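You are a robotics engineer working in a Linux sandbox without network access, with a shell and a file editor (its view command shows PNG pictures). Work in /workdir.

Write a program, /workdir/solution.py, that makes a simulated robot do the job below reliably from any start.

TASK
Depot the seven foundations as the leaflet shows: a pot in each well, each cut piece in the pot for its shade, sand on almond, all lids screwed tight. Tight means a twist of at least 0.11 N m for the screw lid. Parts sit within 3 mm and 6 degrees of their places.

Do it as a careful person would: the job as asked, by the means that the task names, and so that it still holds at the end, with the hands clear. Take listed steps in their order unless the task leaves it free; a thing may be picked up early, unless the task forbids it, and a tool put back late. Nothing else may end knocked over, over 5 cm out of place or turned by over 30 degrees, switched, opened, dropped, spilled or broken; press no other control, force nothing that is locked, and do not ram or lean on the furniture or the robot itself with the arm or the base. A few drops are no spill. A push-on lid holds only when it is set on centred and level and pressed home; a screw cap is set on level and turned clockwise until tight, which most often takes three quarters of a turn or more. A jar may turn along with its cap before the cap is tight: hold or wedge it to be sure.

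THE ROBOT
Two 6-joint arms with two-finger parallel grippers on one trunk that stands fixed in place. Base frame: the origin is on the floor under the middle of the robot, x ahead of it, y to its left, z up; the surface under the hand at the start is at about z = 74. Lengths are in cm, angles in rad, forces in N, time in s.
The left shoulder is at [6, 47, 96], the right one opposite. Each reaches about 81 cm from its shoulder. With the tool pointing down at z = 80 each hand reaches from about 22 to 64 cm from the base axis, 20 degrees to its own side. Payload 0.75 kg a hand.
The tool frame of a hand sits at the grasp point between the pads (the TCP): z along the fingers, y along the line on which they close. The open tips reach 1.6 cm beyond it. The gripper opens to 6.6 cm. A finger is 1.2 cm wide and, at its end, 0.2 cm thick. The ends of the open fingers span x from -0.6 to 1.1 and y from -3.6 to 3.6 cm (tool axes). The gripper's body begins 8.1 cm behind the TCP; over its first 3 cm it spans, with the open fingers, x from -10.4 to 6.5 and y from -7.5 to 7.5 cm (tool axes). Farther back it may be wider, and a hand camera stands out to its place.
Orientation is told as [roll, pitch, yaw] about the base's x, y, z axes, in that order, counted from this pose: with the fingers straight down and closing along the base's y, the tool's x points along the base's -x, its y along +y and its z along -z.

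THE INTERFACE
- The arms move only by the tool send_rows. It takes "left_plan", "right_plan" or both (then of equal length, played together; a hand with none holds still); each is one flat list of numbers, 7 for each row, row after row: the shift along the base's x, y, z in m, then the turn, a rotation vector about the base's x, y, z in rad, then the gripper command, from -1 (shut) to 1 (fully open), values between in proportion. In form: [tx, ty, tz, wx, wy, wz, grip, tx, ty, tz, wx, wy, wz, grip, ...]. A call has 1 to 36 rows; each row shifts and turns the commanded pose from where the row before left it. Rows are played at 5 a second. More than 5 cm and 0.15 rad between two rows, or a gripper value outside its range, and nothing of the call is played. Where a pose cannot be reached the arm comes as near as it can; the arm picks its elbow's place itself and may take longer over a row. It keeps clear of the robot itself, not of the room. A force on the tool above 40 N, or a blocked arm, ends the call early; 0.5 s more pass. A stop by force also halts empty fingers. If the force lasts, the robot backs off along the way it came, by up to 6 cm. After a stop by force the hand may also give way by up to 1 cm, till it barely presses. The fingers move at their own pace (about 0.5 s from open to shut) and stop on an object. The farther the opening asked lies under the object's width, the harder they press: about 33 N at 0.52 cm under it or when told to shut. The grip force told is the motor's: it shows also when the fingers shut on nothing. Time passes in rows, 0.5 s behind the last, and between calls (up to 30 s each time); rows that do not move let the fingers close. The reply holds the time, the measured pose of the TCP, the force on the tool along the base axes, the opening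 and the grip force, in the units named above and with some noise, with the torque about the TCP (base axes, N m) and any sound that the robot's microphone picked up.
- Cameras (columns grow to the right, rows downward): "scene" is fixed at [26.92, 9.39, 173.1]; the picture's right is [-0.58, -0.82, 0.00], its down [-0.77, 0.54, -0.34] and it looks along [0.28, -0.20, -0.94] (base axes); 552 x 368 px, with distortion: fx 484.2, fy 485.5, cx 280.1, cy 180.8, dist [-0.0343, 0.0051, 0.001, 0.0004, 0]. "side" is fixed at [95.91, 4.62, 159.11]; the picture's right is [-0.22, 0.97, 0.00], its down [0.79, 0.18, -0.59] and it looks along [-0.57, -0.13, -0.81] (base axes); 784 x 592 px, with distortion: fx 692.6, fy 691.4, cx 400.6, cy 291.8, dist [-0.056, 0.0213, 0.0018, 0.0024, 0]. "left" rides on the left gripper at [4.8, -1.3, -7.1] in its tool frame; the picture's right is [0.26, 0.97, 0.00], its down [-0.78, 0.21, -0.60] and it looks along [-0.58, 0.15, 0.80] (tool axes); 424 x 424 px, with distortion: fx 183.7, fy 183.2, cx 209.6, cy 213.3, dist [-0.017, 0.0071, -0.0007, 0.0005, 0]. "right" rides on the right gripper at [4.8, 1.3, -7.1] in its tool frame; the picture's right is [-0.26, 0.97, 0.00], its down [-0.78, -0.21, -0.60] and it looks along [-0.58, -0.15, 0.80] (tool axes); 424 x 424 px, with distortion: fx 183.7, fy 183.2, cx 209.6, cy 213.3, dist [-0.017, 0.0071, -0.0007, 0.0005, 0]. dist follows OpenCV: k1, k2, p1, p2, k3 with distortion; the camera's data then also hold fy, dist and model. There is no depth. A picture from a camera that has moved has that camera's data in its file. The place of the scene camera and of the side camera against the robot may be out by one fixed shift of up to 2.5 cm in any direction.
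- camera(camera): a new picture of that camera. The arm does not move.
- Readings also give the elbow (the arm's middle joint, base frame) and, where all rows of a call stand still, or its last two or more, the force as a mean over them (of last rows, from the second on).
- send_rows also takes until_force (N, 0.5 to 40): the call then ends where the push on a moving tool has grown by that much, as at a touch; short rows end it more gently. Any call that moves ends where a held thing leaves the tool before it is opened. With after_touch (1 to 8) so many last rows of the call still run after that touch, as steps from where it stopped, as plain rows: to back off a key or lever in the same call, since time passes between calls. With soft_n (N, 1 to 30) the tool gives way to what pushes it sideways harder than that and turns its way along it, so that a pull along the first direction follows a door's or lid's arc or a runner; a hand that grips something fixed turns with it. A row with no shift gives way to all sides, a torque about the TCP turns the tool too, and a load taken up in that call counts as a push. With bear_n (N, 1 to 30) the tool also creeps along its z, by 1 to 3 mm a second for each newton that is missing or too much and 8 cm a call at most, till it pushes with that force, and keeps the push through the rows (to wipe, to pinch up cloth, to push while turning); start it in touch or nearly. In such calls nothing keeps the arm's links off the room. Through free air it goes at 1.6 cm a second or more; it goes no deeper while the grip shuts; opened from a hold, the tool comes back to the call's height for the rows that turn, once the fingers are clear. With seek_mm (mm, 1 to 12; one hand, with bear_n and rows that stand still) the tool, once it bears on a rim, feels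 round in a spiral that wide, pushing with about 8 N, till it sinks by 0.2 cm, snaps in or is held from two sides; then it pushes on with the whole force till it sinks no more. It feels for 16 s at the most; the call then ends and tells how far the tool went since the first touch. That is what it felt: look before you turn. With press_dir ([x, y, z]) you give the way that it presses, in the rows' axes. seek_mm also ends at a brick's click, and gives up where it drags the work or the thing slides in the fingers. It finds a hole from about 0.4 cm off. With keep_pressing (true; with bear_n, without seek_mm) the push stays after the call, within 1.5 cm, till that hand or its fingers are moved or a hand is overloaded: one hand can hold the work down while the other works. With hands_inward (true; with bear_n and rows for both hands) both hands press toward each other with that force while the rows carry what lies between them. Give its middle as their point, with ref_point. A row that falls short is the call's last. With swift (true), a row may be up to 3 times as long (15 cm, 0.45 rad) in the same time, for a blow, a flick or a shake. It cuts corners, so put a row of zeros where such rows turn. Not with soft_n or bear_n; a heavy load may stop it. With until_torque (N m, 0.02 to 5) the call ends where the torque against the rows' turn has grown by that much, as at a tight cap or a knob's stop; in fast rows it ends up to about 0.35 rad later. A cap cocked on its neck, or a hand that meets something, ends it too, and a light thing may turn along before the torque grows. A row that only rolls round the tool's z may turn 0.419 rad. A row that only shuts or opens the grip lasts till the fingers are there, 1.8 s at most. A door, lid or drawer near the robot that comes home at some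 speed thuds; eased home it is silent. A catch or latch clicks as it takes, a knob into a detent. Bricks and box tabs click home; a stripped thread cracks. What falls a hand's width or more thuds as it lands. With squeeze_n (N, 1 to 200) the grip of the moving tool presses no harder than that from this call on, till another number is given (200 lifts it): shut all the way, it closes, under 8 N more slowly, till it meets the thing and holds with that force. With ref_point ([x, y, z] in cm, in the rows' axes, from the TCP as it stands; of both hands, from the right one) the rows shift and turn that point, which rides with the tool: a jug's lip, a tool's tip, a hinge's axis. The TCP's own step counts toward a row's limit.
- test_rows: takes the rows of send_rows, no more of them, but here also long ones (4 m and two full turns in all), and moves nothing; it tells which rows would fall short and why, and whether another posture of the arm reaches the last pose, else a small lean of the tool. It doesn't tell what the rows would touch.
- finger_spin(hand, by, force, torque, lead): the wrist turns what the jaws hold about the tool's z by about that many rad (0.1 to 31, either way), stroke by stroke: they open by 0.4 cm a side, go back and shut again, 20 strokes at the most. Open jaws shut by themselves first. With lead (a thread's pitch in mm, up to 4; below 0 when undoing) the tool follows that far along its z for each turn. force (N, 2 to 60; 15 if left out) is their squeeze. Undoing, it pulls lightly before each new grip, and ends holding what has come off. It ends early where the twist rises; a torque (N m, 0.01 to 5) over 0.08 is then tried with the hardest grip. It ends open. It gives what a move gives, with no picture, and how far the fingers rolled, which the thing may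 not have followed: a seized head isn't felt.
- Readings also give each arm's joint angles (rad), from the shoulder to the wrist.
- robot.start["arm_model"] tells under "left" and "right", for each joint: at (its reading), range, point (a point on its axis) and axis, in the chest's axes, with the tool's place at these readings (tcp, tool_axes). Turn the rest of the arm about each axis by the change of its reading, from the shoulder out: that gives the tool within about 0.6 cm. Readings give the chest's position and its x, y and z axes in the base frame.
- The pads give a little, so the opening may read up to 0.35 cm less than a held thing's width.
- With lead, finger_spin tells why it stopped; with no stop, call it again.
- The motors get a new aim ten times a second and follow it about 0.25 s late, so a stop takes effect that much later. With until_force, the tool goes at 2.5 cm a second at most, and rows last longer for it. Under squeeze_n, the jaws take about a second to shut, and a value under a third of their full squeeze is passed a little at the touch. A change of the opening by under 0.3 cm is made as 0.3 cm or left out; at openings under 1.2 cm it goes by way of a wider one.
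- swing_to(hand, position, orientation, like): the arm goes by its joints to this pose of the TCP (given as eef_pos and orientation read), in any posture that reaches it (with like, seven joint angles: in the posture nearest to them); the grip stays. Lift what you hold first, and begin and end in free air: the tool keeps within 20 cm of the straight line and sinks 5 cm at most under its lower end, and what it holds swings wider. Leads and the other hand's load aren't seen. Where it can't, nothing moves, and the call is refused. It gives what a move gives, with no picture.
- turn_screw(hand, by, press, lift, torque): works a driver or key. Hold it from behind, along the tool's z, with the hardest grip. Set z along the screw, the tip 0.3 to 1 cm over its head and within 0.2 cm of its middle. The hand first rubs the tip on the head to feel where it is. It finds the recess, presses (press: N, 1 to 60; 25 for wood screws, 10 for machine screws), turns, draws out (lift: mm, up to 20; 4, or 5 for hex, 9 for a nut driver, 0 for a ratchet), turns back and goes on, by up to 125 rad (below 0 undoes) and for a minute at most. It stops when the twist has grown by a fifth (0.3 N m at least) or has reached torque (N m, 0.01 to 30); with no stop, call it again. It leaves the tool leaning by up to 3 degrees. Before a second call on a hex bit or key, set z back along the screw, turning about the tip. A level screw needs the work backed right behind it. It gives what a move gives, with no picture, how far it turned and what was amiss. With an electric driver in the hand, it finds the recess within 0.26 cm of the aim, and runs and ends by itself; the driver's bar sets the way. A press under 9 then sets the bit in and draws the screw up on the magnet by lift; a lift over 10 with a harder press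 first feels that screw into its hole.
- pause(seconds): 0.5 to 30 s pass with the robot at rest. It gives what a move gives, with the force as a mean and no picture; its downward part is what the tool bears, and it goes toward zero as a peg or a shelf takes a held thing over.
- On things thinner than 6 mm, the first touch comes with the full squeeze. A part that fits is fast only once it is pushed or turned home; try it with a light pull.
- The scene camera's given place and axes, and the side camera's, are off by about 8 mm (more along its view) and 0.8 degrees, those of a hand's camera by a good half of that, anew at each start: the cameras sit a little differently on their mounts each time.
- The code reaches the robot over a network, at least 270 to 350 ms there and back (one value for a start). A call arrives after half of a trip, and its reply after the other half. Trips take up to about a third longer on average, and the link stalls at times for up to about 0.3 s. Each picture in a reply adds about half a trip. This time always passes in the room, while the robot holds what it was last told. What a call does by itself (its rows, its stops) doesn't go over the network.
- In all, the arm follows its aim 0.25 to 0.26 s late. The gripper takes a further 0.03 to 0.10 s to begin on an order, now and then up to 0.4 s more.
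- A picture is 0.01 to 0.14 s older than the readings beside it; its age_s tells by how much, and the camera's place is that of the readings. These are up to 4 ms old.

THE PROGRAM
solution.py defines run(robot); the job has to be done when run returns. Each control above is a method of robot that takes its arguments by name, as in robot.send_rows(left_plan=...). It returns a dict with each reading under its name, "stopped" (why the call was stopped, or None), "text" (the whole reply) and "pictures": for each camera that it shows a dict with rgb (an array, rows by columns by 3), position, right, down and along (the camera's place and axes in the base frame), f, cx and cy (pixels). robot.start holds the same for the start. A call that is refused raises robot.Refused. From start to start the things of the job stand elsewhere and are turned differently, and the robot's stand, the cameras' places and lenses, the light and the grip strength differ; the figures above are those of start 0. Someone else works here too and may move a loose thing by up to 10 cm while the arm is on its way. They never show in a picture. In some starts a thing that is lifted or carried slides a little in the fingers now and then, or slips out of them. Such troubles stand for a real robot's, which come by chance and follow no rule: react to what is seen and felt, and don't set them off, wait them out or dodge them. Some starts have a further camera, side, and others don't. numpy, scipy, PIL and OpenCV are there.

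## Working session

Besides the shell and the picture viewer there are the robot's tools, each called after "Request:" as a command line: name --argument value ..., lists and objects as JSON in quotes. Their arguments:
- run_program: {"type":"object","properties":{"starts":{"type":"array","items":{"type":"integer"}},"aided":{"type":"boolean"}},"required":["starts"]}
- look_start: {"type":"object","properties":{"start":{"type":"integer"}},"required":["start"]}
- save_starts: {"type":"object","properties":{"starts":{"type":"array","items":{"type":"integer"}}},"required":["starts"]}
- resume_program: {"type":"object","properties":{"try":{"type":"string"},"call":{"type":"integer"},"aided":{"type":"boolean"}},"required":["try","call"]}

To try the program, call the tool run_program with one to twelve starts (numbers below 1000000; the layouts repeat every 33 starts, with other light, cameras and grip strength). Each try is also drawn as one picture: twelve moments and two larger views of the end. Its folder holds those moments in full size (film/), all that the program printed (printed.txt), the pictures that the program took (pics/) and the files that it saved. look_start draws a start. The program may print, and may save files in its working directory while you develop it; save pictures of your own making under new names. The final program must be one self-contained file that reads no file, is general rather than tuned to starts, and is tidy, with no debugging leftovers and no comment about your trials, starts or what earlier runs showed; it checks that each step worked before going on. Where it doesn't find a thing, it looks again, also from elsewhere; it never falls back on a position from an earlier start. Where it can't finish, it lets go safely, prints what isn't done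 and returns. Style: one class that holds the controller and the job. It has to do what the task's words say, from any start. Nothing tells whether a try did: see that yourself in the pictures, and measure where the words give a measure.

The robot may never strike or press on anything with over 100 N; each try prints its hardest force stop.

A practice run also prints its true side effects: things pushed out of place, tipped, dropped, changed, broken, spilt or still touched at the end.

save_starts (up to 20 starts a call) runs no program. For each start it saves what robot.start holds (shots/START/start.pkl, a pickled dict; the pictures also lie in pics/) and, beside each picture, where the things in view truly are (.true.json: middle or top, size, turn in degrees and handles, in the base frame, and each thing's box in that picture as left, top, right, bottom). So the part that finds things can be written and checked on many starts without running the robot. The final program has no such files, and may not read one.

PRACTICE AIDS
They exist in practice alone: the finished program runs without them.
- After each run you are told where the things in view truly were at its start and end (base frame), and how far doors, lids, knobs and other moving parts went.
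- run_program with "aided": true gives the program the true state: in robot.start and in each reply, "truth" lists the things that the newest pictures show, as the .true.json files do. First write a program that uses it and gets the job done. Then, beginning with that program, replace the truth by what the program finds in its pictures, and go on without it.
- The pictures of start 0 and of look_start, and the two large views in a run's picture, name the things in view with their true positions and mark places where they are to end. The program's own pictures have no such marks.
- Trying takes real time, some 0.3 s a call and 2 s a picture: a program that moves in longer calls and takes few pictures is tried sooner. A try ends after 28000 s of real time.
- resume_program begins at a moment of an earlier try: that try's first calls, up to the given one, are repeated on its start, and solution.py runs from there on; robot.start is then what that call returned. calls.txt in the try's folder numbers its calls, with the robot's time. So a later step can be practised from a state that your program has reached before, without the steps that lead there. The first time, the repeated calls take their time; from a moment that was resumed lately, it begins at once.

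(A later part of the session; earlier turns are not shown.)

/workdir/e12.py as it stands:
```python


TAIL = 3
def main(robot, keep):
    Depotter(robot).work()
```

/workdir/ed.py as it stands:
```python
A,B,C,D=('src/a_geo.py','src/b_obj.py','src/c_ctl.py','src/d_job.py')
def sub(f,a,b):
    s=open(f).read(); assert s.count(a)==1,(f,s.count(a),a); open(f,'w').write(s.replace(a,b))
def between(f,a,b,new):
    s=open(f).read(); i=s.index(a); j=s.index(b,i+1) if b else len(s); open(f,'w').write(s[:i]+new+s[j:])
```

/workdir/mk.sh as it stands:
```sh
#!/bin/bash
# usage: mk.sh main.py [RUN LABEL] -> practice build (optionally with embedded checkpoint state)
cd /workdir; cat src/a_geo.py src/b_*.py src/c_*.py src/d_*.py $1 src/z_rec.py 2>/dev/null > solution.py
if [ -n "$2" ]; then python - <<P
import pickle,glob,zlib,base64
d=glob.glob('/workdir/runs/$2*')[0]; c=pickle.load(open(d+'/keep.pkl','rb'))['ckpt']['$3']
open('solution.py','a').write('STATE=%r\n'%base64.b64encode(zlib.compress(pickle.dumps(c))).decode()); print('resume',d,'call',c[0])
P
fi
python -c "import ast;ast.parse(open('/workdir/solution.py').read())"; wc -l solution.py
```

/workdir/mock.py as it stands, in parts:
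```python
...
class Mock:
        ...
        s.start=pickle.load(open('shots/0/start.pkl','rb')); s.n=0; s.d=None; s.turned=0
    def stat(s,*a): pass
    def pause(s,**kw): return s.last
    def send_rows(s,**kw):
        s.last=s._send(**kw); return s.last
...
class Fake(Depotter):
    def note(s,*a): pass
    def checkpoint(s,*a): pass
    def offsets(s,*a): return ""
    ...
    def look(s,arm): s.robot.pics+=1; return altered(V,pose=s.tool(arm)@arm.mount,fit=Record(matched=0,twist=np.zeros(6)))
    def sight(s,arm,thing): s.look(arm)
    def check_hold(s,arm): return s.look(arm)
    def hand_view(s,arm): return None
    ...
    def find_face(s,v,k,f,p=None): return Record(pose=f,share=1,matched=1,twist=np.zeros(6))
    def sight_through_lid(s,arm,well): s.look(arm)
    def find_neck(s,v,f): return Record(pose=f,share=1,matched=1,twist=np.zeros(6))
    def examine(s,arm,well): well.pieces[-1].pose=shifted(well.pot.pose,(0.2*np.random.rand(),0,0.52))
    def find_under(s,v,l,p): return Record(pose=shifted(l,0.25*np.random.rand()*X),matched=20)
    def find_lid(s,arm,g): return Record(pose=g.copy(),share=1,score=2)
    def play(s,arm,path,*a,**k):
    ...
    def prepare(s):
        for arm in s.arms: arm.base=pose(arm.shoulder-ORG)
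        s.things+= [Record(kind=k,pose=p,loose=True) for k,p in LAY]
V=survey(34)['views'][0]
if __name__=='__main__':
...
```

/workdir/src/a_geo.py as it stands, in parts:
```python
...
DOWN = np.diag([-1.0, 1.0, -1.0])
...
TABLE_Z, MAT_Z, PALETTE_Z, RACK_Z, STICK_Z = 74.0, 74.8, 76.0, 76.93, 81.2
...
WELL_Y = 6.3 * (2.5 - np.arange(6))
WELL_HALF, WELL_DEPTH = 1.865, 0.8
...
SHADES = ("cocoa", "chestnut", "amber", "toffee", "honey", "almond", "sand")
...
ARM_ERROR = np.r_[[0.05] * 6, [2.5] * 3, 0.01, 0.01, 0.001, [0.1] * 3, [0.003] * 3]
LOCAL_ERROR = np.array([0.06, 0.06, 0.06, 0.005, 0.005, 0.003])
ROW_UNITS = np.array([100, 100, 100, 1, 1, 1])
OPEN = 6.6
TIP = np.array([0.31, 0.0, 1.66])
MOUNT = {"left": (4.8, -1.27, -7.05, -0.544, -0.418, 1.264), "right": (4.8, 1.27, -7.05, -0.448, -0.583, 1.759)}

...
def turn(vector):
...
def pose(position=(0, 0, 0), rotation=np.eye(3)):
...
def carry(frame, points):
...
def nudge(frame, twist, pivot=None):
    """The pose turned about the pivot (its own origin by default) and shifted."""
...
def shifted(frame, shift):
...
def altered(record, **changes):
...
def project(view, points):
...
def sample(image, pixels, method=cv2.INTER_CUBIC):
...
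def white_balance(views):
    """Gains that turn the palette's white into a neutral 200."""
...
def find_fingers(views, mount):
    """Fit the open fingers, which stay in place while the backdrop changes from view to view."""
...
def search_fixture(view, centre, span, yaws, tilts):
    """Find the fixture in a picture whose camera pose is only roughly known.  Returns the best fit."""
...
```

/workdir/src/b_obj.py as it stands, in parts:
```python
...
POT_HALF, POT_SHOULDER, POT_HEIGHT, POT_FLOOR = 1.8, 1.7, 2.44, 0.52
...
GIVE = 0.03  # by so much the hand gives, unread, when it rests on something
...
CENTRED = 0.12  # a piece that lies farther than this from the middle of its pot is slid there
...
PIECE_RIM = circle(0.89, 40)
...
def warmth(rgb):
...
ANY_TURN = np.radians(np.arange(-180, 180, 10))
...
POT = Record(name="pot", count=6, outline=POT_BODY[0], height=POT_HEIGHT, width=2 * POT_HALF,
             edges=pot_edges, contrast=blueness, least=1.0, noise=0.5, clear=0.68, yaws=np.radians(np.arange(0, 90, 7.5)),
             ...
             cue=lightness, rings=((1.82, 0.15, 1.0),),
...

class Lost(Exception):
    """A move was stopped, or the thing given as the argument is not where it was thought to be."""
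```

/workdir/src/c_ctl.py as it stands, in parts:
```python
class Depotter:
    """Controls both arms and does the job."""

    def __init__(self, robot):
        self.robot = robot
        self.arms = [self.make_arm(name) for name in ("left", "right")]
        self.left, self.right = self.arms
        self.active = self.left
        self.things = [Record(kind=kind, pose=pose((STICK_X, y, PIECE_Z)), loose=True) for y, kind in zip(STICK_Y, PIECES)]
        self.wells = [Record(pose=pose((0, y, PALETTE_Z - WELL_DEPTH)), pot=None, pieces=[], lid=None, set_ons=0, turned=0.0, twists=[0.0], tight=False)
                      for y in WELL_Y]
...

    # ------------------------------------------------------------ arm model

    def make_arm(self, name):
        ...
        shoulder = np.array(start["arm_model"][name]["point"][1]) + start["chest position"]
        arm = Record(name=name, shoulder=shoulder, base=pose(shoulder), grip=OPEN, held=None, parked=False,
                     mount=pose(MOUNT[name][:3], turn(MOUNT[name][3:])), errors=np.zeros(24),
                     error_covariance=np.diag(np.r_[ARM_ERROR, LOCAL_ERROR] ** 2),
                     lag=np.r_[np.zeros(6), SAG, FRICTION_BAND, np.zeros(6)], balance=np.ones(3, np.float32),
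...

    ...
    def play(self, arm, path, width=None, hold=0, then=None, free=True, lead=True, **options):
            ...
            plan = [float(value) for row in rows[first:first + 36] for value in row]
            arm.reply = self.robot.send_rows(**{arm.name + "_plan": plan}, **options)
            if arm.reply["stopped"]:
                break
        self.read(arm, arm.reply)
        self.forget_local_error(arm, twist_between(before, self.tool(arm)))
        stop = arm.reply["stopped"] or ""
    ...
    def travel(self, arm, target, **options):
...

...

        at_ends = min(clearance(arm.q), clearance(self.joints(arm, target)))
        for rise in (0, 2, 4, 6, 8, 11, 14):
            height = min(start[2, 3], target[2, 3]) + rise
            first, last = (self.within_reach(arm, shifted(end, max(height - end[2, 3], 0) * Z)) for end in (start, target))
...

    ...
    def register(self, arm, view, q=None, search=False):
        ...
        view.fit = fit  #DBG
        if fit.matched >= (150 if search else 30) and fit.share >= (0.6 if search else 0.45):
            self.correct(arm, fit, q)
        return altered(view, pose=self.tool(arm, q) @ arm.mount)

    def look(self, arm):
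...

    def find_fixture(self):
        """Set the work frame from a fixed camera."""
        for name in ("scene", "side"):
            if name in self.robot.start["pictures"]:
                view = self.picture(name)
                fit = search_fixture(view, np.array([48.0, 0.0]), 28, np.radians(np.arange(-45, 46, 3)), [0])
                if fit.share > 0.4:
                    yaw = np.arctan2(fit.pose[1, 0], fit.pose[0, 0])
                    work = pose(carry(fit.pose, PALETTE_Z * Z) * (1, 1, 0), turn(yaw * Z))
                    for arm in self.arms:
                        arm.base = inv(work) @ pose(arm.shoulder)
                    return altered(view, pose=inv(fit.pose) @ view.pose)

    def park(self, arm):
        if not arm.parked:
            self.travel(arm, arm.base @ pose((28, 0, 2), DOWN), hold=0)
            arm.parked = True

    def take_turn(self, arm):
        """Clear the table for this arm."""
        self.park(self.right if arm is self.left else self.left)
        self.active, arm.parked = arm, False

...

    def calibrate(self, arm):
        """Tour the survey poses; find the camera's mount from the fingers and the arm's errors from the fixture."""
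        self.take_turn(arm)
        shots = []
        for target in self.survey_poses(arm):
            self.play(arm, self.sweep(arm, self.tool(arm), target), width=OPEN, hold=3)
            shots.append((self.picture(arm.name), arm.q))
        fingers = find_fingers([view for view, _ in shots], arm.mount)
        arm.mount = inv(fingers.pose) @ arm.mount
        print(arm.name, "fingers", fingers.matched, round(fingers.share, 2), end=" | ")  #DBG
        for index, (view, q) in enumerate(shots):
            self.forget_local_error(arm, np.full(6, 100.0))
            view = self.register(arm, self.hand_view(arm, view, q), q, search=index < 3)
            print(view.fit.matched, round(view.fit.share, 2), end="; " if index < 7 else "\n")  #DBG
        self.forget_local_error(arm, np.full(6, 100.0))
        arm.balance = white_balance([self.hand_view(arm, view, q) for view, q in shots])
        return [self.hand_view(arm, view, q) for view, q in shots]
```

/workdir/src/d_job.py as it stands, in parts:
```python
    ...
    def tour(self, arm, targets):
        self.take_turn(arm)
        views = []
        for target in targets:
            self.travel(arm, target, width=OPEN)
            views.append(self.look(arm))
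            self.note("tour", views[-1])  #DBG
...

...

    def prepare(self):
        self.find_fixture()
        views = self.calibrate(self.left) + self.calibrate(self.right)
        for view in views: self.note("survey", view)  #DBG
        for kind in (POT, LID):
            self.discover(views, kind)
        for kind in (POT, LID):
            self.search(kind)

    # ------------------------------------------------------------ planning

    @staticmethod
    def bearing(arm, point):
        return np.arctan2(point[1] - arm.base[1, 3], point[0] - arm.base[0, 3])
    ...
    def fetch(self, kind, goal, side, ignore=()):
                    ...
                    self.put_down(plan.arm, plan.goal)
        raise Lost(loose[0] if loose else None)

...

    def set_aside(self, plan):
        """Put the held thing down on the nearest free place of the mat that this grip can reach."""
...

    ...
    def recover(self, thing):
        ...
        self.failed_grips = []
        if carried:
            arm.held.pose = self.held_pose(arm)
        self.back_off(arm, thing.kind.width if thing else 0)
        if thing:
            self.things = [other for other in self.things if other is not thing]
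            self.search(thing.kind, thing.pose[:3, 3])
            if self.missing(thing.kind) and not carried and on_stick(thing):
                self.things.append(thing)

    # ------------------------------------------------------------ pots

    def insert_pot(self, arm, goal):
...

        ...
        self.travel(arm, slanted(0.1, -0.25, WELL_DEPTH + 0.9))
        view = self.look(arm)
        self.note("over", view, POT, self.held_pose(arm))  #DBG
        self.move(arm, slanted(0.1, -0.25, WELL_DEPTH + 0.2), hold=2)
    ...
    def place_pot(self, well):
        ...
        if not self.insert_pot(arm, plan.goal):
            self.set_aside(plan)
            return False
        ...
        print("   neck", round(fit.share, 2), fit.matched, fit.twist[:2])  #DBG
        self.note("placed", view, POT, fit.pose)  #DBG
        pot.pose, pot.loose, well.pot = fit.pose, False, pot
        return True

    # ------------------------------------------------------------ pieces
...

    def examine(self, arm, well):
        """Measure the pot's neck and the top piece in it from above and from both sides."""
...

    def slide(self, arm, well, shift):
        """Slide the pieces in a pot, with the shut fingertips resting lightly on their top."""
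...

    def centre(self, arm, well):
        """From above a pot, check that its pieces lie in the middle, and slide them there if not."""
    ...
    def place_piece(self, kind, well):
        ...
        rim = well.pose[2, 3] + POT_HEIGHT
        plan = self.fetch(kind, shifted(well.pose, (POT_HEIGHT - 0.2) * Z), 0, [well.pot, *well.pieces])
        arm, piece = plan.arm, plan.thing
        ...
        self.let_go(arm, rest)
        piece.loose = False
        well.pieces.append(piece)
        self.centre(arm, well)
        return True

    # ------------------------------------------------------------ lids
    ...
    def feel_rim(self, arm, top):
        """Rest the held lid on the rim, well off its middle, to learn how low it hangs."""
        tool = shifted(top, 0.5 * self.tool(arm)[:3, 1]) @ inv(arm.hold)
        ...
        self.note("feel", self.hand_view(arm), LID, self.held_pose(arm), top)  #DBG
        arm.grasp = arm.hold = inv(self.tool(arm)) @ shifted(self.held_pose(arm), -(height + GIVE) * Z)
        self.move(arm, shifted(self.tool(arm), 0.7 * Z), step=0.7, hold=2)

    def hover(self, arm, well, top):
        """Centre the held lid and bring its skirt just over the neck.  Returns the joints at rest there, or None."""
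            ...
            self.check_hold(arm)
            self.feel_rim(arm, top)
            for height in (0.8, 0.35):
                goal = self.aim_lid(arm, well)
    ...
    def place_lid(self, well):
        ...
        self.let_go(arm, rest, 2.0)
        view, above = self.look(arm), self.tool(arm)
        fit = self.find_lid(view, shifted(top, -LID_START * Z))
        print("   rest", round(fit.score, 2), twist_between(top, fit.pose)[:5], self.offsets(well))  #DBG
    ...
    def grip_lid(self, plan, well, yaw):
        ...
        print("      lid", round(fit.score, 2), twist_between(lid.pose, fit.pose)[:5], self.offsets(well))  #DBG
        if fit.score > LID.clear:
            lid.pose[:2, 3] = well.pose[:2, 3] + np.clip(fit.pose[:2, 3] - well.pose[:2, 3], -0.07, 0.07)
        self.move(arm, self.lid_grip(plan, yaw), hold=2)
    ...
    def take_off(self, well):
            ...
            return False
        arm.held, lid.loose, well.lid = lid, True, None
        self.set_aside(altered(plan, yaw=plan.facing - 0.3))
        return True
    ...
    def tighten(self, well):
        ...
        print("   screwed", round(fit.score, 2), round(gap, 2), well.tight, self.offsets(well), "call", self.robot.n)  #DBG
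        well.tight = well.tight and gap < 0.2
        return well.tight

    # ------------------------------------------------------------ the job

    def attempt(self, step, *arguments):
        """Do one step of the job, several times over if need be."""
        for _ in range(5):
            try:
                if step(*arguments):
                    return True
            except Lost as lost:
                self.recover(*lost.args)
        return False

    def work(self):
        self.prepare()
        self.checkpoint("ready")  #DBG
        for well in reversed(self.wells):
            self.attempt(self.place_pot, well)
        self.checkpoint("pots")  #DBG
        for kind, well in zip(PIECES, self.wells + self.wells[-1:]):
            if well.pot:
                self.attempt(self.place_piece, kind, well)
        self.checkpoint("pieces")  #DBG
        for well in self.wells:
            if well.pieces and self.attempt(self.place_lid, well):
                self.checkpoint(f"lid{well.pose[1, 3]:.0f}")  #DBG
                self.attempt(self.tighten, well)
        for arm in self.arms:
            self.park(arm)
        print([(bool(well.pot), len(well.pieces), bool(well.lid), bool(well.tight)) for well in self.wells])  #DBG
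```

```bash
cd /workdir; cp -r src src_bak6; python - <<'E'
from ed import *
import re
between(B,"\n\nclass Lost(Exception)",None,"")
sub(C,'''    """Controls both arms and does the job."""

''','''    """Controls both arms and does the job."""

    class Lost(Exception):
        """A move was stopped, or the thing given as the argument is not where it was thought to be."""

''')
between(C,"        self.wells = [Record(","    # ------------------------------------------------------------ arm model",'''        self.wells = [Record(pose=pose((0, y, PALETTE_Z - WELL_DEPTH)), shade=shade, due=[kind], pot=None, pieces=[],
                             lookout=None, lid=None, set_ons=0, turned=0.0, twists=[0.0], tight=False)
                      for y, shade, kind in zip(WELL_Y, SHADES, PIECES)]
        self.wells[-1].due.append(PIECES[-1])
        self.failed_grips, self.trouble = [], None

''')
sub(C,'''            arm.reply = self.robot.send_rows(**{arm.name + "_plan": plan}, **options)
''','''            try:
                arm.reply = self.robot.send_rows(**{arm.name + "_plan": plan}, **options)
            except self.robot.Refused:
                arm.reply = {**arm.reply, "stopped": "refused"}
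''')
sub(C,"held=None, parked=False,\n","held=None, parked=False, reply=start,\n")
sub(C,'''        for rise in (0, 2, 4, 6, 8, 11, 14):
''','''        far = norm((target - start)[:2, 3]) > 8
        for rise in (0, 2, 4, 6, 8, 11, 14)[far:]:
''')
sub(C,'''(0, 2, 4, 6, 8, 11, 14)[far:]''','''(0, 2, 4, 6, 8, 11, 14)[int(far):]''')
sub(C,'''        if fit.matched >= (150 if search else 30) and fit.share >= (0.6 if search else 0.45):
            self.correct(arm, fit, q)
        return altered(view, pose=self.tool(arm, q) @ arm.mount)
''','''        registered = fit.matched >= (150 if search else 30) and fit.share >= (0.6 if search else 0.45)
        if registered:
            self.correct(arm, fit, q)
        return altered(view, pose=self.tool(arm, q) @ arm.mount, registered=registered)
''')
between(C,"    def find_fixture(self)","    def take_turn(",'''    def find_fixture(self):
        """Set the work frame from the first camera that shows the fixture.  Returns whether one does."""
        for name in ("scene", "side", "left", "right"):
            if name in self.robot.start["pictures"]:
                tilts = np.radians([-4, 0, 4] if name in MOUNT else [0])
                fit = search_fixture(self.picture(name), np.array([48.0, 0.0]), 28, np.radians(np.arange(-45, 46, 3)), tilts)
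                print("fixture", name, round(fit.share, 2), fit.matched)  #DBG
                if fit.share > 0.4 and fit.matched > 120:
                    work = pose(carry(fit.pose, PALETTE_Z * Z) * (1, 1, 0), turn(yaw_of(fit.pose) * Z))
                    for arm in self.arms:
                        arm.base = inv(work) @ pose(arm.shoulder)
                    return True
        for arm in self.arms:
            self.play(arm, self.sweep(arm, self.tool(arm), arm.base @ PARKED), hold=2)
        return False

    def park(self, arm):
        if not arm.parked:
            self.travel(arm, arm.base @ PARKED, hold=0)
            arm.parked = True

''')
sub(A,'''MOUNT = {''','''PARKED = np.block([[DOWN, np.c_[[28.0, 0.0, 2.0]]], [np.array([0, 0, 0, 1])]])  # in the shoulder's frame
MOUNT = {''')
between(C,"    def calibrate(self, arm):",None,'''    def calibrate(self, arm):
        """Tour the survey poses; find the camera's mount from the fingers and the arm's errors from the fixture.

        Returns the views, or none if too few of them show the fixture.
        """
        self.take_turn(arm)
        arm.errors, arm.error_covariance = np.zeros(24), ERROR_PRIOR
        shots, registered = [], 0
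        for target in self.survey_poses(arm):
            self.play(arm, self.sweep(arm, self.tool(arm), target), width=OPEN, hold=3)
            shots.append((self.picture(arm.name), arm.q))
        fingers = find_fingers([view for view, _ in shots], arm.mount)
        arm.mount = inv(fingers.pose) @ arm.mount
        print(arm.name, "fingers", fingers.matched, round(fingers.share, 2), end=" | ")  #DBG
        for view, q in shots:
            view = self.register(arm, self.hand_view(arm, view, q), q, search=registered < 3)
            registered += view.registered
            self.forget_local_error(arm, np.full(6, 100.0))
            print(view.fit.matched, round(view.fit.share, 2), end="; " if q is not arm.q else "\\n")  #DBG
        if registered < 4:
            return []
        arm.balance = arm.balance * white_balance([self.hand_view(arm, view, q) for view, q in shots])
        return [self.hand_view(arm, view, q) for view, q in shots]
''')
sub(C,"error_covariance=np.diag(np.r_[ARM_ERROR, LOCAL_ERROR] ** 2),","error_covariance=ERROR_PRIOR,")
sub(A,"ROW_UNITS =","ERROR_PRIOR = np.diag(np.r_[ARM_ERROR, LOCAL_ERROR] ** 2)\nROW_UNITS =")
between(D,"    def prepare(self):","    # ------------------------------------------------------------ planning",'''    def prepare(self):
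        """Find the fixture, calibrate both arms and find the pots and the lids."""
        tours = [self.calibrate(arm) for arm in self.arms] if self.find_fixture() else [[]]
        if not all(tours):
            return False
        for view in sum(tours, []): self.note("survey", view)  #DBG
        for kind in (POT, LID):
            self.discover(sum(tours, []), kind)
        for kind in (POT, LID):
            self.search(kind)
        return True

''')
between(D,"    def set_aside(self","    # ------------------------------------------------------------ pots",'''    def set_aside(self, arm):
        """Put the held thing down on the nearest free place of the mat that this grip can reach, or else right here."""
        thing = arm.held
        self.move(arm, self.within_reach(arm, shifted(self.tool(arm), 2.0 * Z)), hold=2)
        here, yaw = self.held_pose(arm)[:3, 3], yaw_of(self.held_pose(arm))
        goals = (pose(spot, turn((yaw + change) * Z)) for spot in sorted(self.free_spots(thing), key=lambda spot: norm(spot - here))
                 for change in sorted(ANY_TURN[::2], key=abs))
        goals = (goal for goal in goals if self.comfort(arm, goal @ inv(arm.hold), thing.kind.width + 0.8, [thing]) is not None)
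        self.put_down(arm, next(goals, resting(thing.kind, here, yaw)))

    def back_off(self, arm, width):
        """Open the fingers beyond the width and draw the hand up."""
        arm.held = None
        self.play(arm, [arm.q], then=max(arm.width, width) + 0.7, hold=1, free=False)
        self.move(arm, self.within_reach(arm, shifted(self.tool(arm), 4 * Z)), hold=2)

    def recover(self, thing):
        """Clear the hand and look for the thing that was lost.  A piece found nowhere else may still be on its stick."""
        arm, carried = self.active, self.active.held
        print("LOST", thing and thing.kind.name, "held" if arm.held else "", self.tool(arm)[:3, 3], arm.width, "call", self.robot.n)  #DBG
        self.failed_grips = []
        if carried:
            self.play(arm, [], hold=3, free=False, expect_loss=True)
            carried.pose = self.held_pose(arm)
            if self.holds(arm, carried.kind):
                return self.set_aside(arm)
        self.back_off(arm, thing.kind.width if thing else 0)
        if thing:
            self.things = [other for other in self.things if other is not thing]
            self.search(thing.kind, thing.pose[:3, 3])
            if self.missing(thing.kind) and not carried and on_stick(thing):
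                self.things.append(thing)

''')
sub(D,'''        if carried:
            self.play(arm, [], hold=3, free=False, expect_loss=True)
            carried.pose = self.held_pose(arm)
            if self.holds(arm, carried.kind):
                return self.set_aside(arm)
''','''        if carried:
            carried.pose, arm.held = self.held_pose(arm), None
            self.play(arm, [], hold=5, free=False)
            if arm.width > carried.kind.width - 0.6:
                arm.held = carried
                return self.set_aside(arm)
''')
s=open(D).read(); s=s.replace("self.set_aside(plan)","self.set_aside(arm)").replace("self.set_aside(altered(plan, yaw=plan.facing - 0.3))","self.set_aside(arm)"); open(D,'w').write(s)
sub(D,'''        self.note("placed", view, POT, fit.pose)  #DBG
''','''        self.note("placed", view, POT, fit.pose)  #DBG
        if fit.share < 0.3:
            raise Lost(pot)
''')
between(D,"    def examine(self","    def slide(",'''    def examine(self, well):
        """Measure the pot's neck and the top piece in it from above and from both sides."""
        (arm, above), piece, views = well.lookout, well.pieces[-1], []
        back = -3 * turn(self.bearing(arm, above[:3, 3]) * Z) @ X
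        self.take_turn(arm)
        for swing in np.array([0, 5.5, -5.5]) / norm((above - arm.base)[:2, 3]):
            self.travel(arm, nudge(above, np.r_[bool(swing) * back, swing * Z], arm.base[:3, 3]), width=piece.kind.width + 0.7)
            views.append(self.look(arm))
        neck = self.find_neck(views, well.pose)
        well.pot.pose = pose((*neck.pose[:2, 3], well.pose[2, 3]))
        seats = POT_FLOOR + np.cumsum([0] + [lower.kind.height for lower in well.pieces[:-1]])
        fits = [self.find_face(views, each.kind, shifted(well.pot.pose, seat * Z)) for each, seat in zip(well.pieces, seats)]
        piece.pose = pose((*fits[-1].pose[:2, 3], well.pose[2, 3] + seats[-1]))
        print("   piece", piece.kind.name, [round(fit.share, 2) for fit in fits], fits[-1].twist[:3], "pot", round(neck.share, 2), neck.twist[:3], self.offsets(well))  #DBG
        for view in views: self.note("examine", view, piece.kind, piece.pose, well.pot.pose)  #DBG
        face = project(views[0], carry(piece.pose, PIECE_RIM[0] / 2 + piece.kind.height * Z))
        if np.median(warmth(sample(views[0].rgb, face))) < 15 or fits[0].share > fits[-1].share + 0.05:
            raise Lost(well.pieces.pop())

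''')
between(D,"    def centre(self","        plan = self.fetch(kind, shifted(well.pose, (POT_HEIGHT - 0.2)",'''    def centre(self, well):
        """Check that the pieces lie in the middle of their pot, and slide them there if not."""
        piece = well.pieces[-1]
        self.examine(well)
        for _ in range(4):
            shift = np.mean([(well.pot.pose - each.pose)[:3, 3] for each in well.pieces], 0) * (1, 1, 0)
            if norm(shift) < CENTRED:
                break
            before = piece.pose
            self.slide(well.lookout[0], well, shift)
            self.examine(well)
            for lower in well.pieces[:-1]:
                lower.pose = shifted(lower.pose, (piece.pose - before)[:3, 3])

    def drop_piece(self, kind, well):
        """Lower the piece into the pot's neck as far as the fingers allow and release it there."""
        rim = well.pose[2, 3] + POT_HEIGHT
''')
sub(D,'''        piece.loose = False
        well.pieces.append(piece)
        self.centre(arm, well)
        return True
''','''        piece.loose, well.lookout = False, (arm, self.tool(arm))
        well.pieces.append(piece)

    def place_piece(self, kind, well):
        if not any(piece.kind is kind for piece in well.pieces):
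            self.drop_piece(kind, well)
        self.centre(well)
        return True
''')
sub(D,'''        """Rest the held lid on the rim, well off its middle, to learn how low it hangs."""''','''        """Rest the held lid on the rim, well off its middle, to learn how low it hangs.  Returns whether that is as expected."""''')
sub(D,'''        self.move(arm, shifted(self.tool(arm), 0.7 * Z), step=0.7, hold=2)
''','''        self.move(arm, shifted(self.tool(arm), 0.7 * Z), step=0.7, hold=2)
        return abs(height) < 0.45
''')
sub(D,'''        arm.grasp = arm.hold = inv(self.tool(arm)) @ shifted(self.held_pose(arm), -(height + GIVE) * Z)
''','''        if abs(height) < 0.45:
            arm.grasp = arm.hold = inv(self.tool(arm)) @ shifted(self.held_pose(arm), -(height + GIVE) * Z)
''')
sub(D,'''            self.feel_rim(arm, top)
''','''            if not self.feel_rim(arm, top):
                break
''')
sub(D,"view, above = self.look(arm), self.tool(arm)\n        fit = self.find_lid(view, shifted(top","view = self.look(arm)\n        fit = self.find_lid(view, shifted(top")
sub(D,'''        self.take_turn(arm)
        self.travel(arm, above, width=piece.kind.width + 0.7)
        self.centre(arm, well)
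        return False
''','''        self.centre(well)
        return False
''')
sub(D,"arm.held, lid.loose, well.lid = lid, True, None\n","arm.held, lid.loose, well.lid, well.turned = lid, True, None, 0.0\n")
sub(D,'''        well.tight = well.tight and gap < 0.2
        return well.tight
''','''        if gap > 0.2 and not well.tight:
            self.take_off(well)
        well.tight = well.tight and gap < 0.2
        return well.tight

    def close_pot(self, well):
        return bool(well.lid or self.place_lid(well)) and self.tighten(well)
''')
between(D,"    def attempt(self",None,'''    def attempt(self, step, *arguments):
        """Do one step of the job, several times over if need be.  Returns whether it worked."""
        for _ in range(7):
            try:
                trouble, self.trouble = self.trouble, None
                if trouble:
                    self.recover(*trouble.args)
                if step(*arguments):
                    return True
            except Lost as lost:
                self.trouble = lost
        return False

    def clear_hands(self):
        for arm in sorted(self.arms, key=lambda arm: arm is not self.active):
            self.park(arm)
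        return True

    def undone(self, well):
        """What remains to be done at a well."""
        steps = [("pot", well.pot), *((kind.name, k < len(well.pieces)) for k, kind in enumerate(well.due)),
                 ("lid", well.lid), ("tightening", well.tight)]
        return [name for name, done in steps if not done]

    def work(self):
        if self.attempt(self.prepare):
            self.checkpoint("ready")  #DBG
            for well in reversed(self.wells):
                self.attempt(self.place_pot, well)
            self.checkpoint("pots")  #DBG
            filled = [well for well in self.wells
                      if well.pot and all(self.attempt(self.place_piece, kind, well) for kind in well.due)]
            self.checkpoint("pieces")  #DBG
            for well in filled:
                self.attempt(self.close_pot, well)
                self.checkpoint(f"lid{well.pose[1, 3]:.0f}")  #DBG
            self.attempt(self.clear_hands)
        remains = [f"{well.shade} well: {', '.join(self.undone(well))}" for well in self.wells if self.undone(well)]
        print("Not done - " + "; ".join(remains) if remains else "All seven pieces are in their pots and all lids are tight.")
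''')
for f in (C,D):
    s=open(f).read(); s=s.replace("raise Lost(","raise self.Lost(").replace("except Lost ","except self.Lost "); open(f,'w').write(s)
E
python - <<'E'
s=open('/workdir/mock.py').read()
s=s.replace("def check_hold(s,arm): return s.look(arm)","def check_hold(s,arm,view=None): return s.look(arm)")
s=s.replace("def sight_through_lid(s,arm,well): s.look(arm)","def aim_lid(s,arm,well): return well.pot.pose[:3,3]+2.3*Z\n    def feel_rim(s,arm,top): return True\n    def pull_off(s,arm,lid): return True")
s=s.replace("def examine(s,arm,well): well","def examine(s,well): s.take_turn(well.lookout[0]); s.travel(*well.lookout); well")
s=s.replace("for k,p in LAY]\n","for k,p in LAY]; return True\n").replace("    def stat(s,*a): pass\n","    def stat(s,*a): pass\n    Refused=ZeroDivisionError\n")
open('/workdir/mock.py','w').write(s)
E
timeout 550 python mock.py 34 55 2>&1 | grep "###\|CLOSE\|LIMIT\|All seven\|Not done\|LOST\|Error\|line \|relay" | cut -c1-150 | head -30
```

```text
#### start 34 [48.  -5.5  0. ]
relay [-12.3  10.5  74.8] 27.0 0.0
CLOSE 0.13 [  1.85 -23.02  76.81] pick fetch
relay [-12.3   6.   74.8] -28.0 0.0
All seven pieces are in their pots and all lids are tight.
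#### calls 508 pics 103 s 1070.8 cpu 41
#### start 55 [ 53.  -15.5   0. ]
relay [-12.3  13.5  74.8] None 0.0
relay [-12.3  13.5  74.8] None -0.34289780745545134
relay [-12.3  13.5  74.8] -28.0 0.0
All seven pieces are in their pots and all lids are tight.
#### calls 577 pics 113 s 1270.9 cpu 58
```

```bash
cd /workdir; python - <<'E'
from ed import *
sub(D,'''        if fit.score > LID.clear:
            lid.pose[:2, 3] = well''','''        if fit.score < LID.clear - 0.2:
            well.lid, well.turned = None, 0.0
            raise self.Lost(lid)
        if fit.score > LID.clear:
            lid.pose[:2, 3] = well''')
E
sed -i 's/^TAIL = 3/TAIL = 2/' e12.py; ./mk.sh e12.py
```

```text
1822 solution.py
```

Request:
run_program --starts '[154,164,149,152,155,156]' --aided true

```text
start 154: the program ran to its end; ended at 2509 s after 1475 calls; force stops 0; side effects: none; picture: runs/035_start154/film.png
truly, at the start (base frame, cm): square pot middle [46.1, 20.5, 75.2], turned 5.0 degrees; square pot middle [60.3, 7.2, 76.0], turned 132.0 degrees; square pot middle [42.5, -4.3, 76.0], turned 90.0 degrees; square pot middle [67.1, 10.4, 75.7], turned -92.0 degrees; square pot middle [38.1, -19.0, 76.0], turned -21.0 degrees; square pot middle [35.8, 2.8, 75.6], turned -146.0 degrees; cut cocoa piece middle [62.6, -0.5, 81.6], turned -90.0 degrees; cut chestnut piece middle [62.6, -5.5, 81.5], turned -90.0 degrees; cut amber piece middle [62.6, -10.5, 81.5], turned -90.0 degrees; cut toffee piece middle [62.6, -15.5, 81.5], turned -90.0 degrees; cut honey piece middle [62.6, -20.5, 81.5], turned -90.0 degrees; cut almond piece middle [62.6, -25.5, 81.5], turned -90.0 degrees; cut sand piece middle [62.6, -30.5, 81.5], turned -90.0 degrees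; screw lid middle [66.2, -47.5, 74.5], turned -124.0 degrees; screw lid middle [53.9, -38.4, 75.3], turned -179.0 degrees; screw lid middle [48.2, -39.8, 75.3], turned -90.0 degrees
truly, at the end (base frame, cm): square pot middle [53.0, 0.3, 76.4], turned -2.0 degrees; square pot middle [53.0, -12.3, 76.4], turned 88.0 degrees; square pot middle [52.9, -24.9, 76.4], turned -2.0 degrees; square pot middle [53.0, -6.0, 76.4], turned 179.0 degrees; square pot middle [52.9, -31.2, 76.4], turned -92.0 degrees; square pot middle [53.0, -18.6, 76.4], turned 180.0 degrees; cut cocoa piece middle [53.0, 0.7, 76.2], turned -105.0 degrees; cut chestnut piece middle [52.8, -6.0, 76.2], turned -142.0 degrees; cut amber piece middle [52.9, -12.3, 76.2], turned -72.0 degrees; cut toffee piece middle [52.9, -18.6, 76.2], turned -62.0 degrees; cut honey piece middle [52.8, -25.0, 76.2], turned 158.0 degrees; cut almond piece middle [52.9, -31.1, 76.2], turned 28.0 degrees; cut sand piece middle [52.8, -31.1, 77.1], turned 7.0 degrees; screw lid middle [52.9, -24.9, 77.5], turned 175.0 degrees; screw lid middle [53.0, -12.3, 77.5], turned 99.0 degrees; screw lid middle [53.0, -18.6, 77.5], turned 119.0 degrees
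All seven pieces are in their pots and all lids are tight.

start 164: the program ran to its end; ended at 2452 s after 1380 calls; force stops 0; side effects: none; picture: runs/035_start164/film.png
truly, at the start (base frame, cm): square pot middle [38.1, 22.1, 75.2], turned -35.0 degrees; square pot middle [56.4, 18.6, 75.2], turned 65.0 degrees; square pot middle [38.2, -24.3, 76.0], turned -3.0 degrees; square pot middle [49.5, 19.0, 75.2], turned 139.0 degrees; square pot middle [30.9, -30.9, 75.2], turned 86.0 degrees; square pot middle [29.9, -14.4, 75.2], turned 157.0 degrees; cut cocoa piece middle [57.6, -0.5, 81.6], turned -90.0 degrees; cut chestnut piece middle [57.6, -5.5, 81.5], turned -90.0 degrees; cut amber piece middle [57.6, -10.5, 81.5], turned -90.0 degrees; cut toffee piece middle [57.6, -15.5, 81.5], turned -90.0 degrees; cut honey piece middle [57.6, -20.5, 81.5], turned -90.0 degrees; cut almond piece middle [57.6, -25.5, 81.5], turned -90.0 degrees; cut sand piece middle [57.6, -30.5, 81.5], turned -90.0 degrees; screw lid middle [66.0, -40.4, 74.5], turned -148.0 degrees; screw lid middle [49.9, -43.2, 75.3], turned -152.0 degrees; screw lid middle [43.2, -39.8, 75.3], turned -90.0 degrees
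truly, at the end (base frame, cm): square pot middle [48.1, 0.3, 76.4], turned -91.0 degrees; square pot middle [48.0, -12.3, 76.4], turned -2.0 degrees; square pot middle [48.0, -24.9, 76.4], turned -2.0 degrees; square pot middle [48.0, -6.0, 76.4], turned -92.0 degrees; square pot middle [47.9, -31.2, 76.4], turned 88.0 degrees; square pot middle [48.0, -18.6, 76.4], turned 89.0 degrees; cut cocoa piece middle [48.0, 0.3, 76.2], turned -82.0 degrees; cut chestnut piece middle [48.0, -6.0, 76.2], turned -113.0 degrees; cut amber piece middle [48.0, -12.4, 76.2], turned -60.0 degrees; cut toffee piece middle [48.1, -18.6, 76.2], turned 159.0 degrees; cut honey piece middle [48.0, -24.9, 76.2], turned 128.0 degrees; cut almond piece middle [47.9, -31.3, 76.2], turned 48.0 degrees; cut sand piece middle [47.8, -31.2, 77.1], turned 46.0 degrees; screw lid middle [48.0, -18.6, 77.5], turned 111.0 degrees; screw lid middle [48.0, -24.9, 77.5], turned 176.0 degrees; screw lid middle [48.0, -12.3, 77.5], turned 128.0 degrees
All seven pieces are in their pots and all lids are tight.

start 149: the program ran to its end; ended at 2439 s after 1426 calls; force stops 0; side effects: none; picture: runs/035_start149/film.png
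truly, at the start (base frame, cm): square pot middle [56.8, 18.8, 76.0], turned -86.0 degrees; square pot middle [44.6, 21.3, 76.0], turned 80.0 degrees; square pot middle [54.9, 27.3, 75.2], turned -21.0 degrees; square pot middle [37.1, 22.9, 75.9], turned 149.0 degrees; square pot middle [32.1, 10.5, 75.8], turned 82.0 degrees; square pot middle [30.6, -9.9, 75.6], turned -110.0 degrees; cut cocoa piece middle [57.6, 9.5, 81.6], turned -90.0 degrees; cut chestnut piece middle [57.6, 4.5, 81.5], turned -90.0 degrees; cut amber piece middle [57.6, -0.5, 81.5], turned -90.0 degrees; cut toffee piece middle [57.6, -5.5, 81.5], turned -90.0 degrees; cut honey piece middle [57.6, -10.5, 81.5], turned -90.0 degrees; cut almond piece middle [57.6, -15.5, 81.5], turned -90.0 degrees; cut sand piece middle [57.6, -20.5, 81.5], turned -90.0 degrees; screw lid middle [56.7, -25.9, 75.3], turned 105.0 degrees; screw lid middle [50.0, -29.8, 75.3], turned -90.0 degrees; screw lid middle [44.8, -29.1, 75.3], turned -90.0 degrees
truly, at the end (base frame, cm): square pot middle [48.0, -8.6, 76.4], turned 178.0 degrees; square pot middle [48.0, -2.3, 76.4], turned 88.0 degrees; square pot middle [48.0, 10.3, 76.4], turned -2.0 degrees; square pot middle [48.0, 4.0, 76.4], turned 178.0 degrees; square pot middle [47.9, -14.9, 76.4], turned -2.0 degrees; square pot middle [47.9, -21.3, 76.4], turned 178.0 degrees; cut cocoa piece middle [48.0, 10.4, 76.2], turned -103.0 degrees; cut chestnut piece middle [48.0, 4.0, 76.2], turned -71.0 degrees; cut amber piece middle [47.8, -2.4, 76.2], turned -84.0 degrees; cut toffee piece middle [47.9, -8.6, 76.2], turned -81.0 degrees; cut honey piece middle [48.0, -14.9, 76.2], turned -111.0 degrees; cut almond piece middle [48.0, -21.3, 76.2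], turned 170.0 degrees; cut sand piece middle [47.9, -21.4, 77.1], turned 152.0 degrees; screw lid middle [48.0, -8.6, 77.5], turned 34.0 degrees; screw lid middle [47.9, -21.3, 77.5], turned 60.0 degrees; screw lid middle [47.9, -14.9, 77.5], turned -18.0 degrees
All seven pieces are in their pots and all lids are tight.

start 152: the program ran to its end; ended at 2176 s after 1303 calls; force stops 0; side effects: none; picture: runs/035_start152/film.png
truly, at the start (base frame, cm): square pot middle [50.8, 29.2, 75.2], turned 169.0 degrees; square pot middle [51.9, 23.6, 75.7], turned 163.0 degrees; square pot middle [41.6, 32.6, 75.2], turned -150.0 degrees; square pot middle [34.7, 13.8, 76.0], turned -78.0 degrees; square pot middle [65.4, 27.9, 75.2], turned 173.0 degrees; square pot middle [30.4, -4.4, 75.2], turned 176.0 degrees; cut cocoa piece middle [57.6, 9.5, 81.6], turned -90.0 degrees; cut chestnut piece middle [57.6, 4.5, 81.5], turned -90.0 degrees; cut amber piece middle [57.6, -0.5, 81.5], turned -90.0 degrees; cut toffee piece middle [57.6, -5.5, 81.5], turned -90.0 degrees; cut honey piece middle [57.6, -10.5, 81.5], turned -90.0 degrees; cut almond piece middle [57.6, -15.5, 81.5], turned -90.0 degrees; cut sand piece middle [57.6, -20.5, 81.5], turned -90.0 degrees; screw lid middle [57.2, -42.6, 74.5], turned -146.0 degrees; screw lid middle [50.0, -29.8, 75.3], turned -90.0 degrees; screw lid middle [43.1, -31.9, 75.3], turned -52.0 degrees
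truly, at the end (base frame, cm): square pot middle [48.0, 4.0, 76.4], turned 89.0 degrees; square pot middle [48.0, -8.6, 76.4], turned -2.0 degrees; square pot middle [48.0, 10.3, 76.4], turned 179.0 degrees; square pot middle [47.9, -14.9, 76.4], turned -92.0 degrees; square pot middle [48.0, -2.3, 76.4], turned 178.0 degrees; square pot middle [47.9, -21.2, 76.4], turned 89.0 degrees; cut cocoa piece middle [48.0, 10.3, 76.2], turned -69.0 degrees; cut chestnut piece middle [48.0, 4.1, 76.2], turned -122.0 degrees; cut amber piece middle [48.0, -2.3, 76.2], turned -84.0 degrees; cut toffee piece middle [47.9, -8.6, 76.2], turned -82.0 degrees; cut honey piece middle [47.9, -14.9, 76.2], turned -112.0 degrees; cut almond piece middle [47.8, -21.3, 76.2], turned 169.0 degrees; cut sand piece middle [48.0, -21.3, 77.1], turned 148.0 degrees; screw lid middle [47.9, -21.2, 77.5], turned -118.0 degrees; screw lid middle [48.0, -2.3, 77.5], turned 177.0 degrees; screw lid middle [48.0, -8.6, 77.5], turned 131.0 degrees
All seven pieces are in their pots and all lids are tight.

start 155: the program ran to its end; ended at 2842 s after 1674 calls; force stops 0; side effects: none; picture: runs/035_start155/film.png
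truly, at the start (base frame, cm): square pot middle [58.6, 29.8, 75.2], turned -105.0 degrees; square pot middle [43.0, 31.4, 75.2], turned 23.0 degrees; square pot middle [33.3, -0.8, 76.0], turned -94.0 degrees; square pot middle [37.3, 9.9, 76.0], turned 12.0 degrees; square pot middle [51.7, 29.0, 75.2], turned 178.0 degrees; square pot middle [30.4, -8.6, 75.2], turned -55.0 degrees; cut cocoa piece middle [57.6, 9.5, 81.6], turned -90.0 degrees; cut chestnut piece middle [57.6, 4.5, 81.5], turned -90.0 degrees; cut amber piece middle [57.6, -0.5, 81.5], turned -90.0 degrees; cut toffee piece middle [57.6, -5.5, 81.5], turned -90.0 degrees; cut honey piece middle [57.6, -10.5, 81.5], turned -90.0 degrees; cut almond piece middle [57.6, -15.5, 81.5], turned -90.0 degrees; cut sand piece middle [57.6, -20.5, 81.5], turned -90.0 degrees; screw lid middle [59.9, -33.8, 75.1], turned 164.0 degrees; screw lid middle [50.0, -29.8, 75.3], turned -90.0 degrees; screw lid middle [43.2, -29.8, 75.3], turned -90.0 degrees
truly, at the end (base frame, cm): square pot middle [48.0, 3.9, 76.4], turned 178.0 degrees; square pot middle [48.0, 10.2, 76.4], turned -2.0 degrees; square pot middle [48.0, -15.0, 76.4], turned 179.0 degrees; square pot middle [48.0, -8.7, 76.4], turned -2.0 degrees; square pot middle [48.0, -2.4, 76.4], turned 179.0 degrees; square pot middle [47.9, -21.3, 76.4], turned -92.0 degrees; cut cocoa piece middle [48.0, 10.3, 76.2], turned -91.0 degrees; cut chestnut piece middle [48.0, 4.0, 76.2], turned -65.0 degrees; cut amber piece middle [48.0, -2.3, 76.2], turned -61.0 degrees; cut toffee piece middle [47.9, -8.6, 76.2], turned -61.0 degrees; cut honey piece middle [48.0, -15.0, 76.2], turned 167.0 degrees; cut almond piece middle [47.7, -21.2, 76.2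], turned 170.0 degrees; cut sand piece middle [47.7, -21.3, 77.1], turned 150.0 degrees; screw lid middle [48.0, -8.7, 77.5], turned -74.0 degrees; screw lid middle [48.0, 3.9, 77.5], turned -158.0 degrees; screw lid middle [48.0, -2.4, 77.5], turned 117.0 degrees
All seven pieces are in their pots and all lids are tight.

start 156: the program ran to its end; ended at 2224 s after 1262 calls; force stops 0; side effects: none; picture: runs/035_start156/film.png
truly, at the start (base frame, cm): square pot middle [33.4, 27.3, 75.2], turned -89.0 degrees; square pot middle [41.7, 27.6, 75.2], turned 86.0 degrees; square pot middle [37.3, -7.2, 76.0], turned -144.0 degrees; square pot middle [59.9, 16.2, 76.0], turned -46.0 degrees; square pot middle [30.7, -6.9, 75.6], turned 24.0 degrees; square pot middle [31.0, 18.4, 75.6], turned 144.0 degrees; cut cocoa piece middle [57.6, 9.5, 81.6], turned -90.0 degrees; cut chestnut piece middle [57.6, 4.5, 81.5], turned -90.0 degrees; cut amber piece middle [57.6, -0.5, 81.5], turned -90.0 degrees; cut toffee piece middle [57.6, -5.5, 81.5], turned -90.0 degrees; cut honey piece middle [57.6, -10.5, 81.5], turned -90.0 degrees; cut almond piece middle [57.6, -15.5, 81.5], turned -90.0 degrees; cut sand piece middle [57.6, -20.5, 81.5], turned -90.0 degrees; screw lid middle [47.0, -40.0, 74.5], turned 40.0 degrees; screw lid middle [50.0, -29.8, 75.3], turned -90.0 degrees; screw lid middle [43.2, -29.8, 75.3], turned -90.0 degrees
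truly, at the end (base frame, cm): square pot middle [48.0, 4.0, 76.4], turned 178.0 degrees; square pot middle [48.0, 10.3, 76.4], turned 88.0 degrees; square pot middle [47.9, -21.2, 76.4], turned 178.0 degrees; square pot middle [48.0, -8.6, 76.4], turned -92.0 degrees; square pot middle [48.0, -14.9, 76.4], turned -92.0 degrees; square pot middle [48.0, -2.3, 76.4], turned 178.0 degrees; cut cocoa piece middle [48.0, 10.3, 76.2], turned -71.0 degrees; cut chestnut piece middle [47.9, 3.9, 76.2], turned -92.0 degrees; cut amber piece middle [47.9, -2.3, 76.2], turned -85.0 degrees; cut toffee piece middle [47.9, -8.5, 76.2], turned -81.0 degrees; cut honey piece middle [47.9, -14.9, 76.2], turned -118.0 degrees; cut sand piece middle [47.9, -21.2, 77.1], turned 148.0 degrees; screw lid middle [48.0, -14.9, 77.5], turned -113.0 degrees; screw lid middle [48.0, -2.3, 77.5], turned 175.0 degrees; screw lid middle [48.0, -8.6, 77.5], turned 97.0 degrees; screw lid middle [48.0, 4.0, 77.5], turned 155.0 degrees
All seven pieces are in their pots and all lids are tight.
```

```bash
cd /workdir; cp -r src src_bak7; for s in 154 164 149 152 155 156; do echo == $s; grep -h "REDO\|LOST\|SHORT\|NO GRIP\|replan\|relay\|search\|SOUND\|STOPPED\|fixture" runs/035_start$s/out.txt | grep -v "torque grew" | cut -c1-110; grep -h "rest \|screwed" runs/035_start$s/out.txt | sed 's/.*rest.*TRUE/r/; s/.*screwed.*TRUE/>/; s/ call.*/;/' | tr '\n' ' '; echo; grep -h "feel" runs/035_start$s/out.txt | awk '{print $3}' | tr '\n' ' '; echo;  grep -h "hover" runs/035_start$s/out.txt | sed 's/.*tries//; s/call.*//' | tr '\n' ' '; echo; done
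```

```text
== 154
fixture scene 0.89 537
relay [-12.3  12.   74.8] None 0.0
relay [-12.3  12.   74.8] None -0.34289780745545134
   replan
relay [-12.3  13.5  74.8] None -0.34289780745545134
      SHORT 67 [-0.02 -0.01 -0.01] [ 0. -1. -1.  0.  0. -1.] call 527
relay [-12.3  10.5  74.8] -28.0 0.0
r 0,2 > 0,4; r -1,0 > -1,-1; r 0,0 > 0,0; r 0,0 > 0,0; r -1,-1 > -1,-1; r 0,1/-1,2 > 0,1/-1,1; 
0.039 -0.12 0.005 0.001 -0.105 -0.183 
 34   16   14   45   14   21  
== 164
fixture scene 0.71 432
relay [-12.3  13.5  74.8] None 0.0
relay [-12.3  13.5  74.8] 36.0 0.0
   replan
REDO [0.03 0.31]
REDO [-0.07  0.26]
r 0,2 r -1,2 r -1,-1 > 0,-1; r 1,0 > 0,1; r 0,0 > -1,-1; r 1,0 > 1,0; r 0,0 > -1,0; r 0,0/-2,1 > 0,-1/-1,0; 
-0.105 -0.233 0.122 0.003 0.215 -0.089 -0.119 -0.117 
 22   27   38   31   29   32   43   32  
== 149
fixture scene 0.85 515
search lid right
relay [-8.7  4.5 74.8] None 0.0
relay [-8.7  7.5 74.8] 27.0 0.0
relay [-10.5   0.   74.8] -28.0 0.0
relay [-10.5   0.   74.8] -28.0 0.0
   NO GRIP False 5.12 [-0.42 -0.16 -0.71]
REDO [-0.22  0.03]
r 0,1 > 0,1; r 0,0 > 0,0; r -1,-1 > -2,0; r 0,1 > 0,1; r -2,1 r 1,0 > 0,0; r 1,-1/0,-1 > 1,0/0,-1; 
-0.083 -0.1 -0.052 -0.163 -0.044 0.014 0.003 
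 36   21   31   43   28   37   35  
== 152
fixture scene 0.75 452
relay [-12.3   4.5  74.8] 45.0 0.0
relay [-12.3   4.5  74.8] None 0.0
LOST pot  [-12.27   4.77  81.63] 6.48 call 109
search pot right
relay [-8.7  7.5 74.8] 27.0 0.0
relay [-10.5  13.5  74.8] -28.0 0.0
relay [-8.7  4.5 74.8] -28.0 0.0
r -1,1 > 0,0; r 0,0 > 0,1; r 0,0 > 0,0; r 0,0 > 0,-1; r 0,1 > 0,0; r -1,0/1,0 > -1,-1/1,-1; 
-0.157 -0.077 -0.033 -0.074 -0.064 -0.156 
 30   45   50   65   37   21  
== 155
fixture scene 0.94 568
relay [-12.3   4.5  74.8] 36.0 0.0
relay [-10.5   9.   74.8] 27.0 0.0
relay [-8.7  0.  74.8] -28.0 0.0
REDO [ 0.01 -0.25]
relay [-8.7  0.  74.8] -28.0 0.0
REDO [-0.01 -0.27]
REDO [-0.14  0.22]
r 0,1 > 1,0; r 0,1 > -1,1; r 0,-2 r 0,1 > 1,1; r 0,0 > -1,0; r 0,0 > 0,0; r -4,0/-3,0 r -2,0/-2,0 r -2,0/-2,0 > -2,1/-2,0; 
-0.128 -0.031 -0.005 -0.045 -0.06 -0.134 -0.155 0.028 0.005 
 58   38   29   57   23   51   114   24   32  
== 156
fixture scene 0.95 574
relay [-12.3   4.5  74.8] None 0.0
relay [-12.3   4.5  74.8] 27.0 0.0
REDO [-0.11 -0.2 ]
relay [-12.3  -1.5  74.8] -37.0 0.0
r - r - > -; r - > -; r - > -; r - > -; r - > -; r -/- > -/-; 
-0.175 -0.148 -0.18 0.104 0.042 -0.122 -0.184 
 30   58   23   13   31   25   2  
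```

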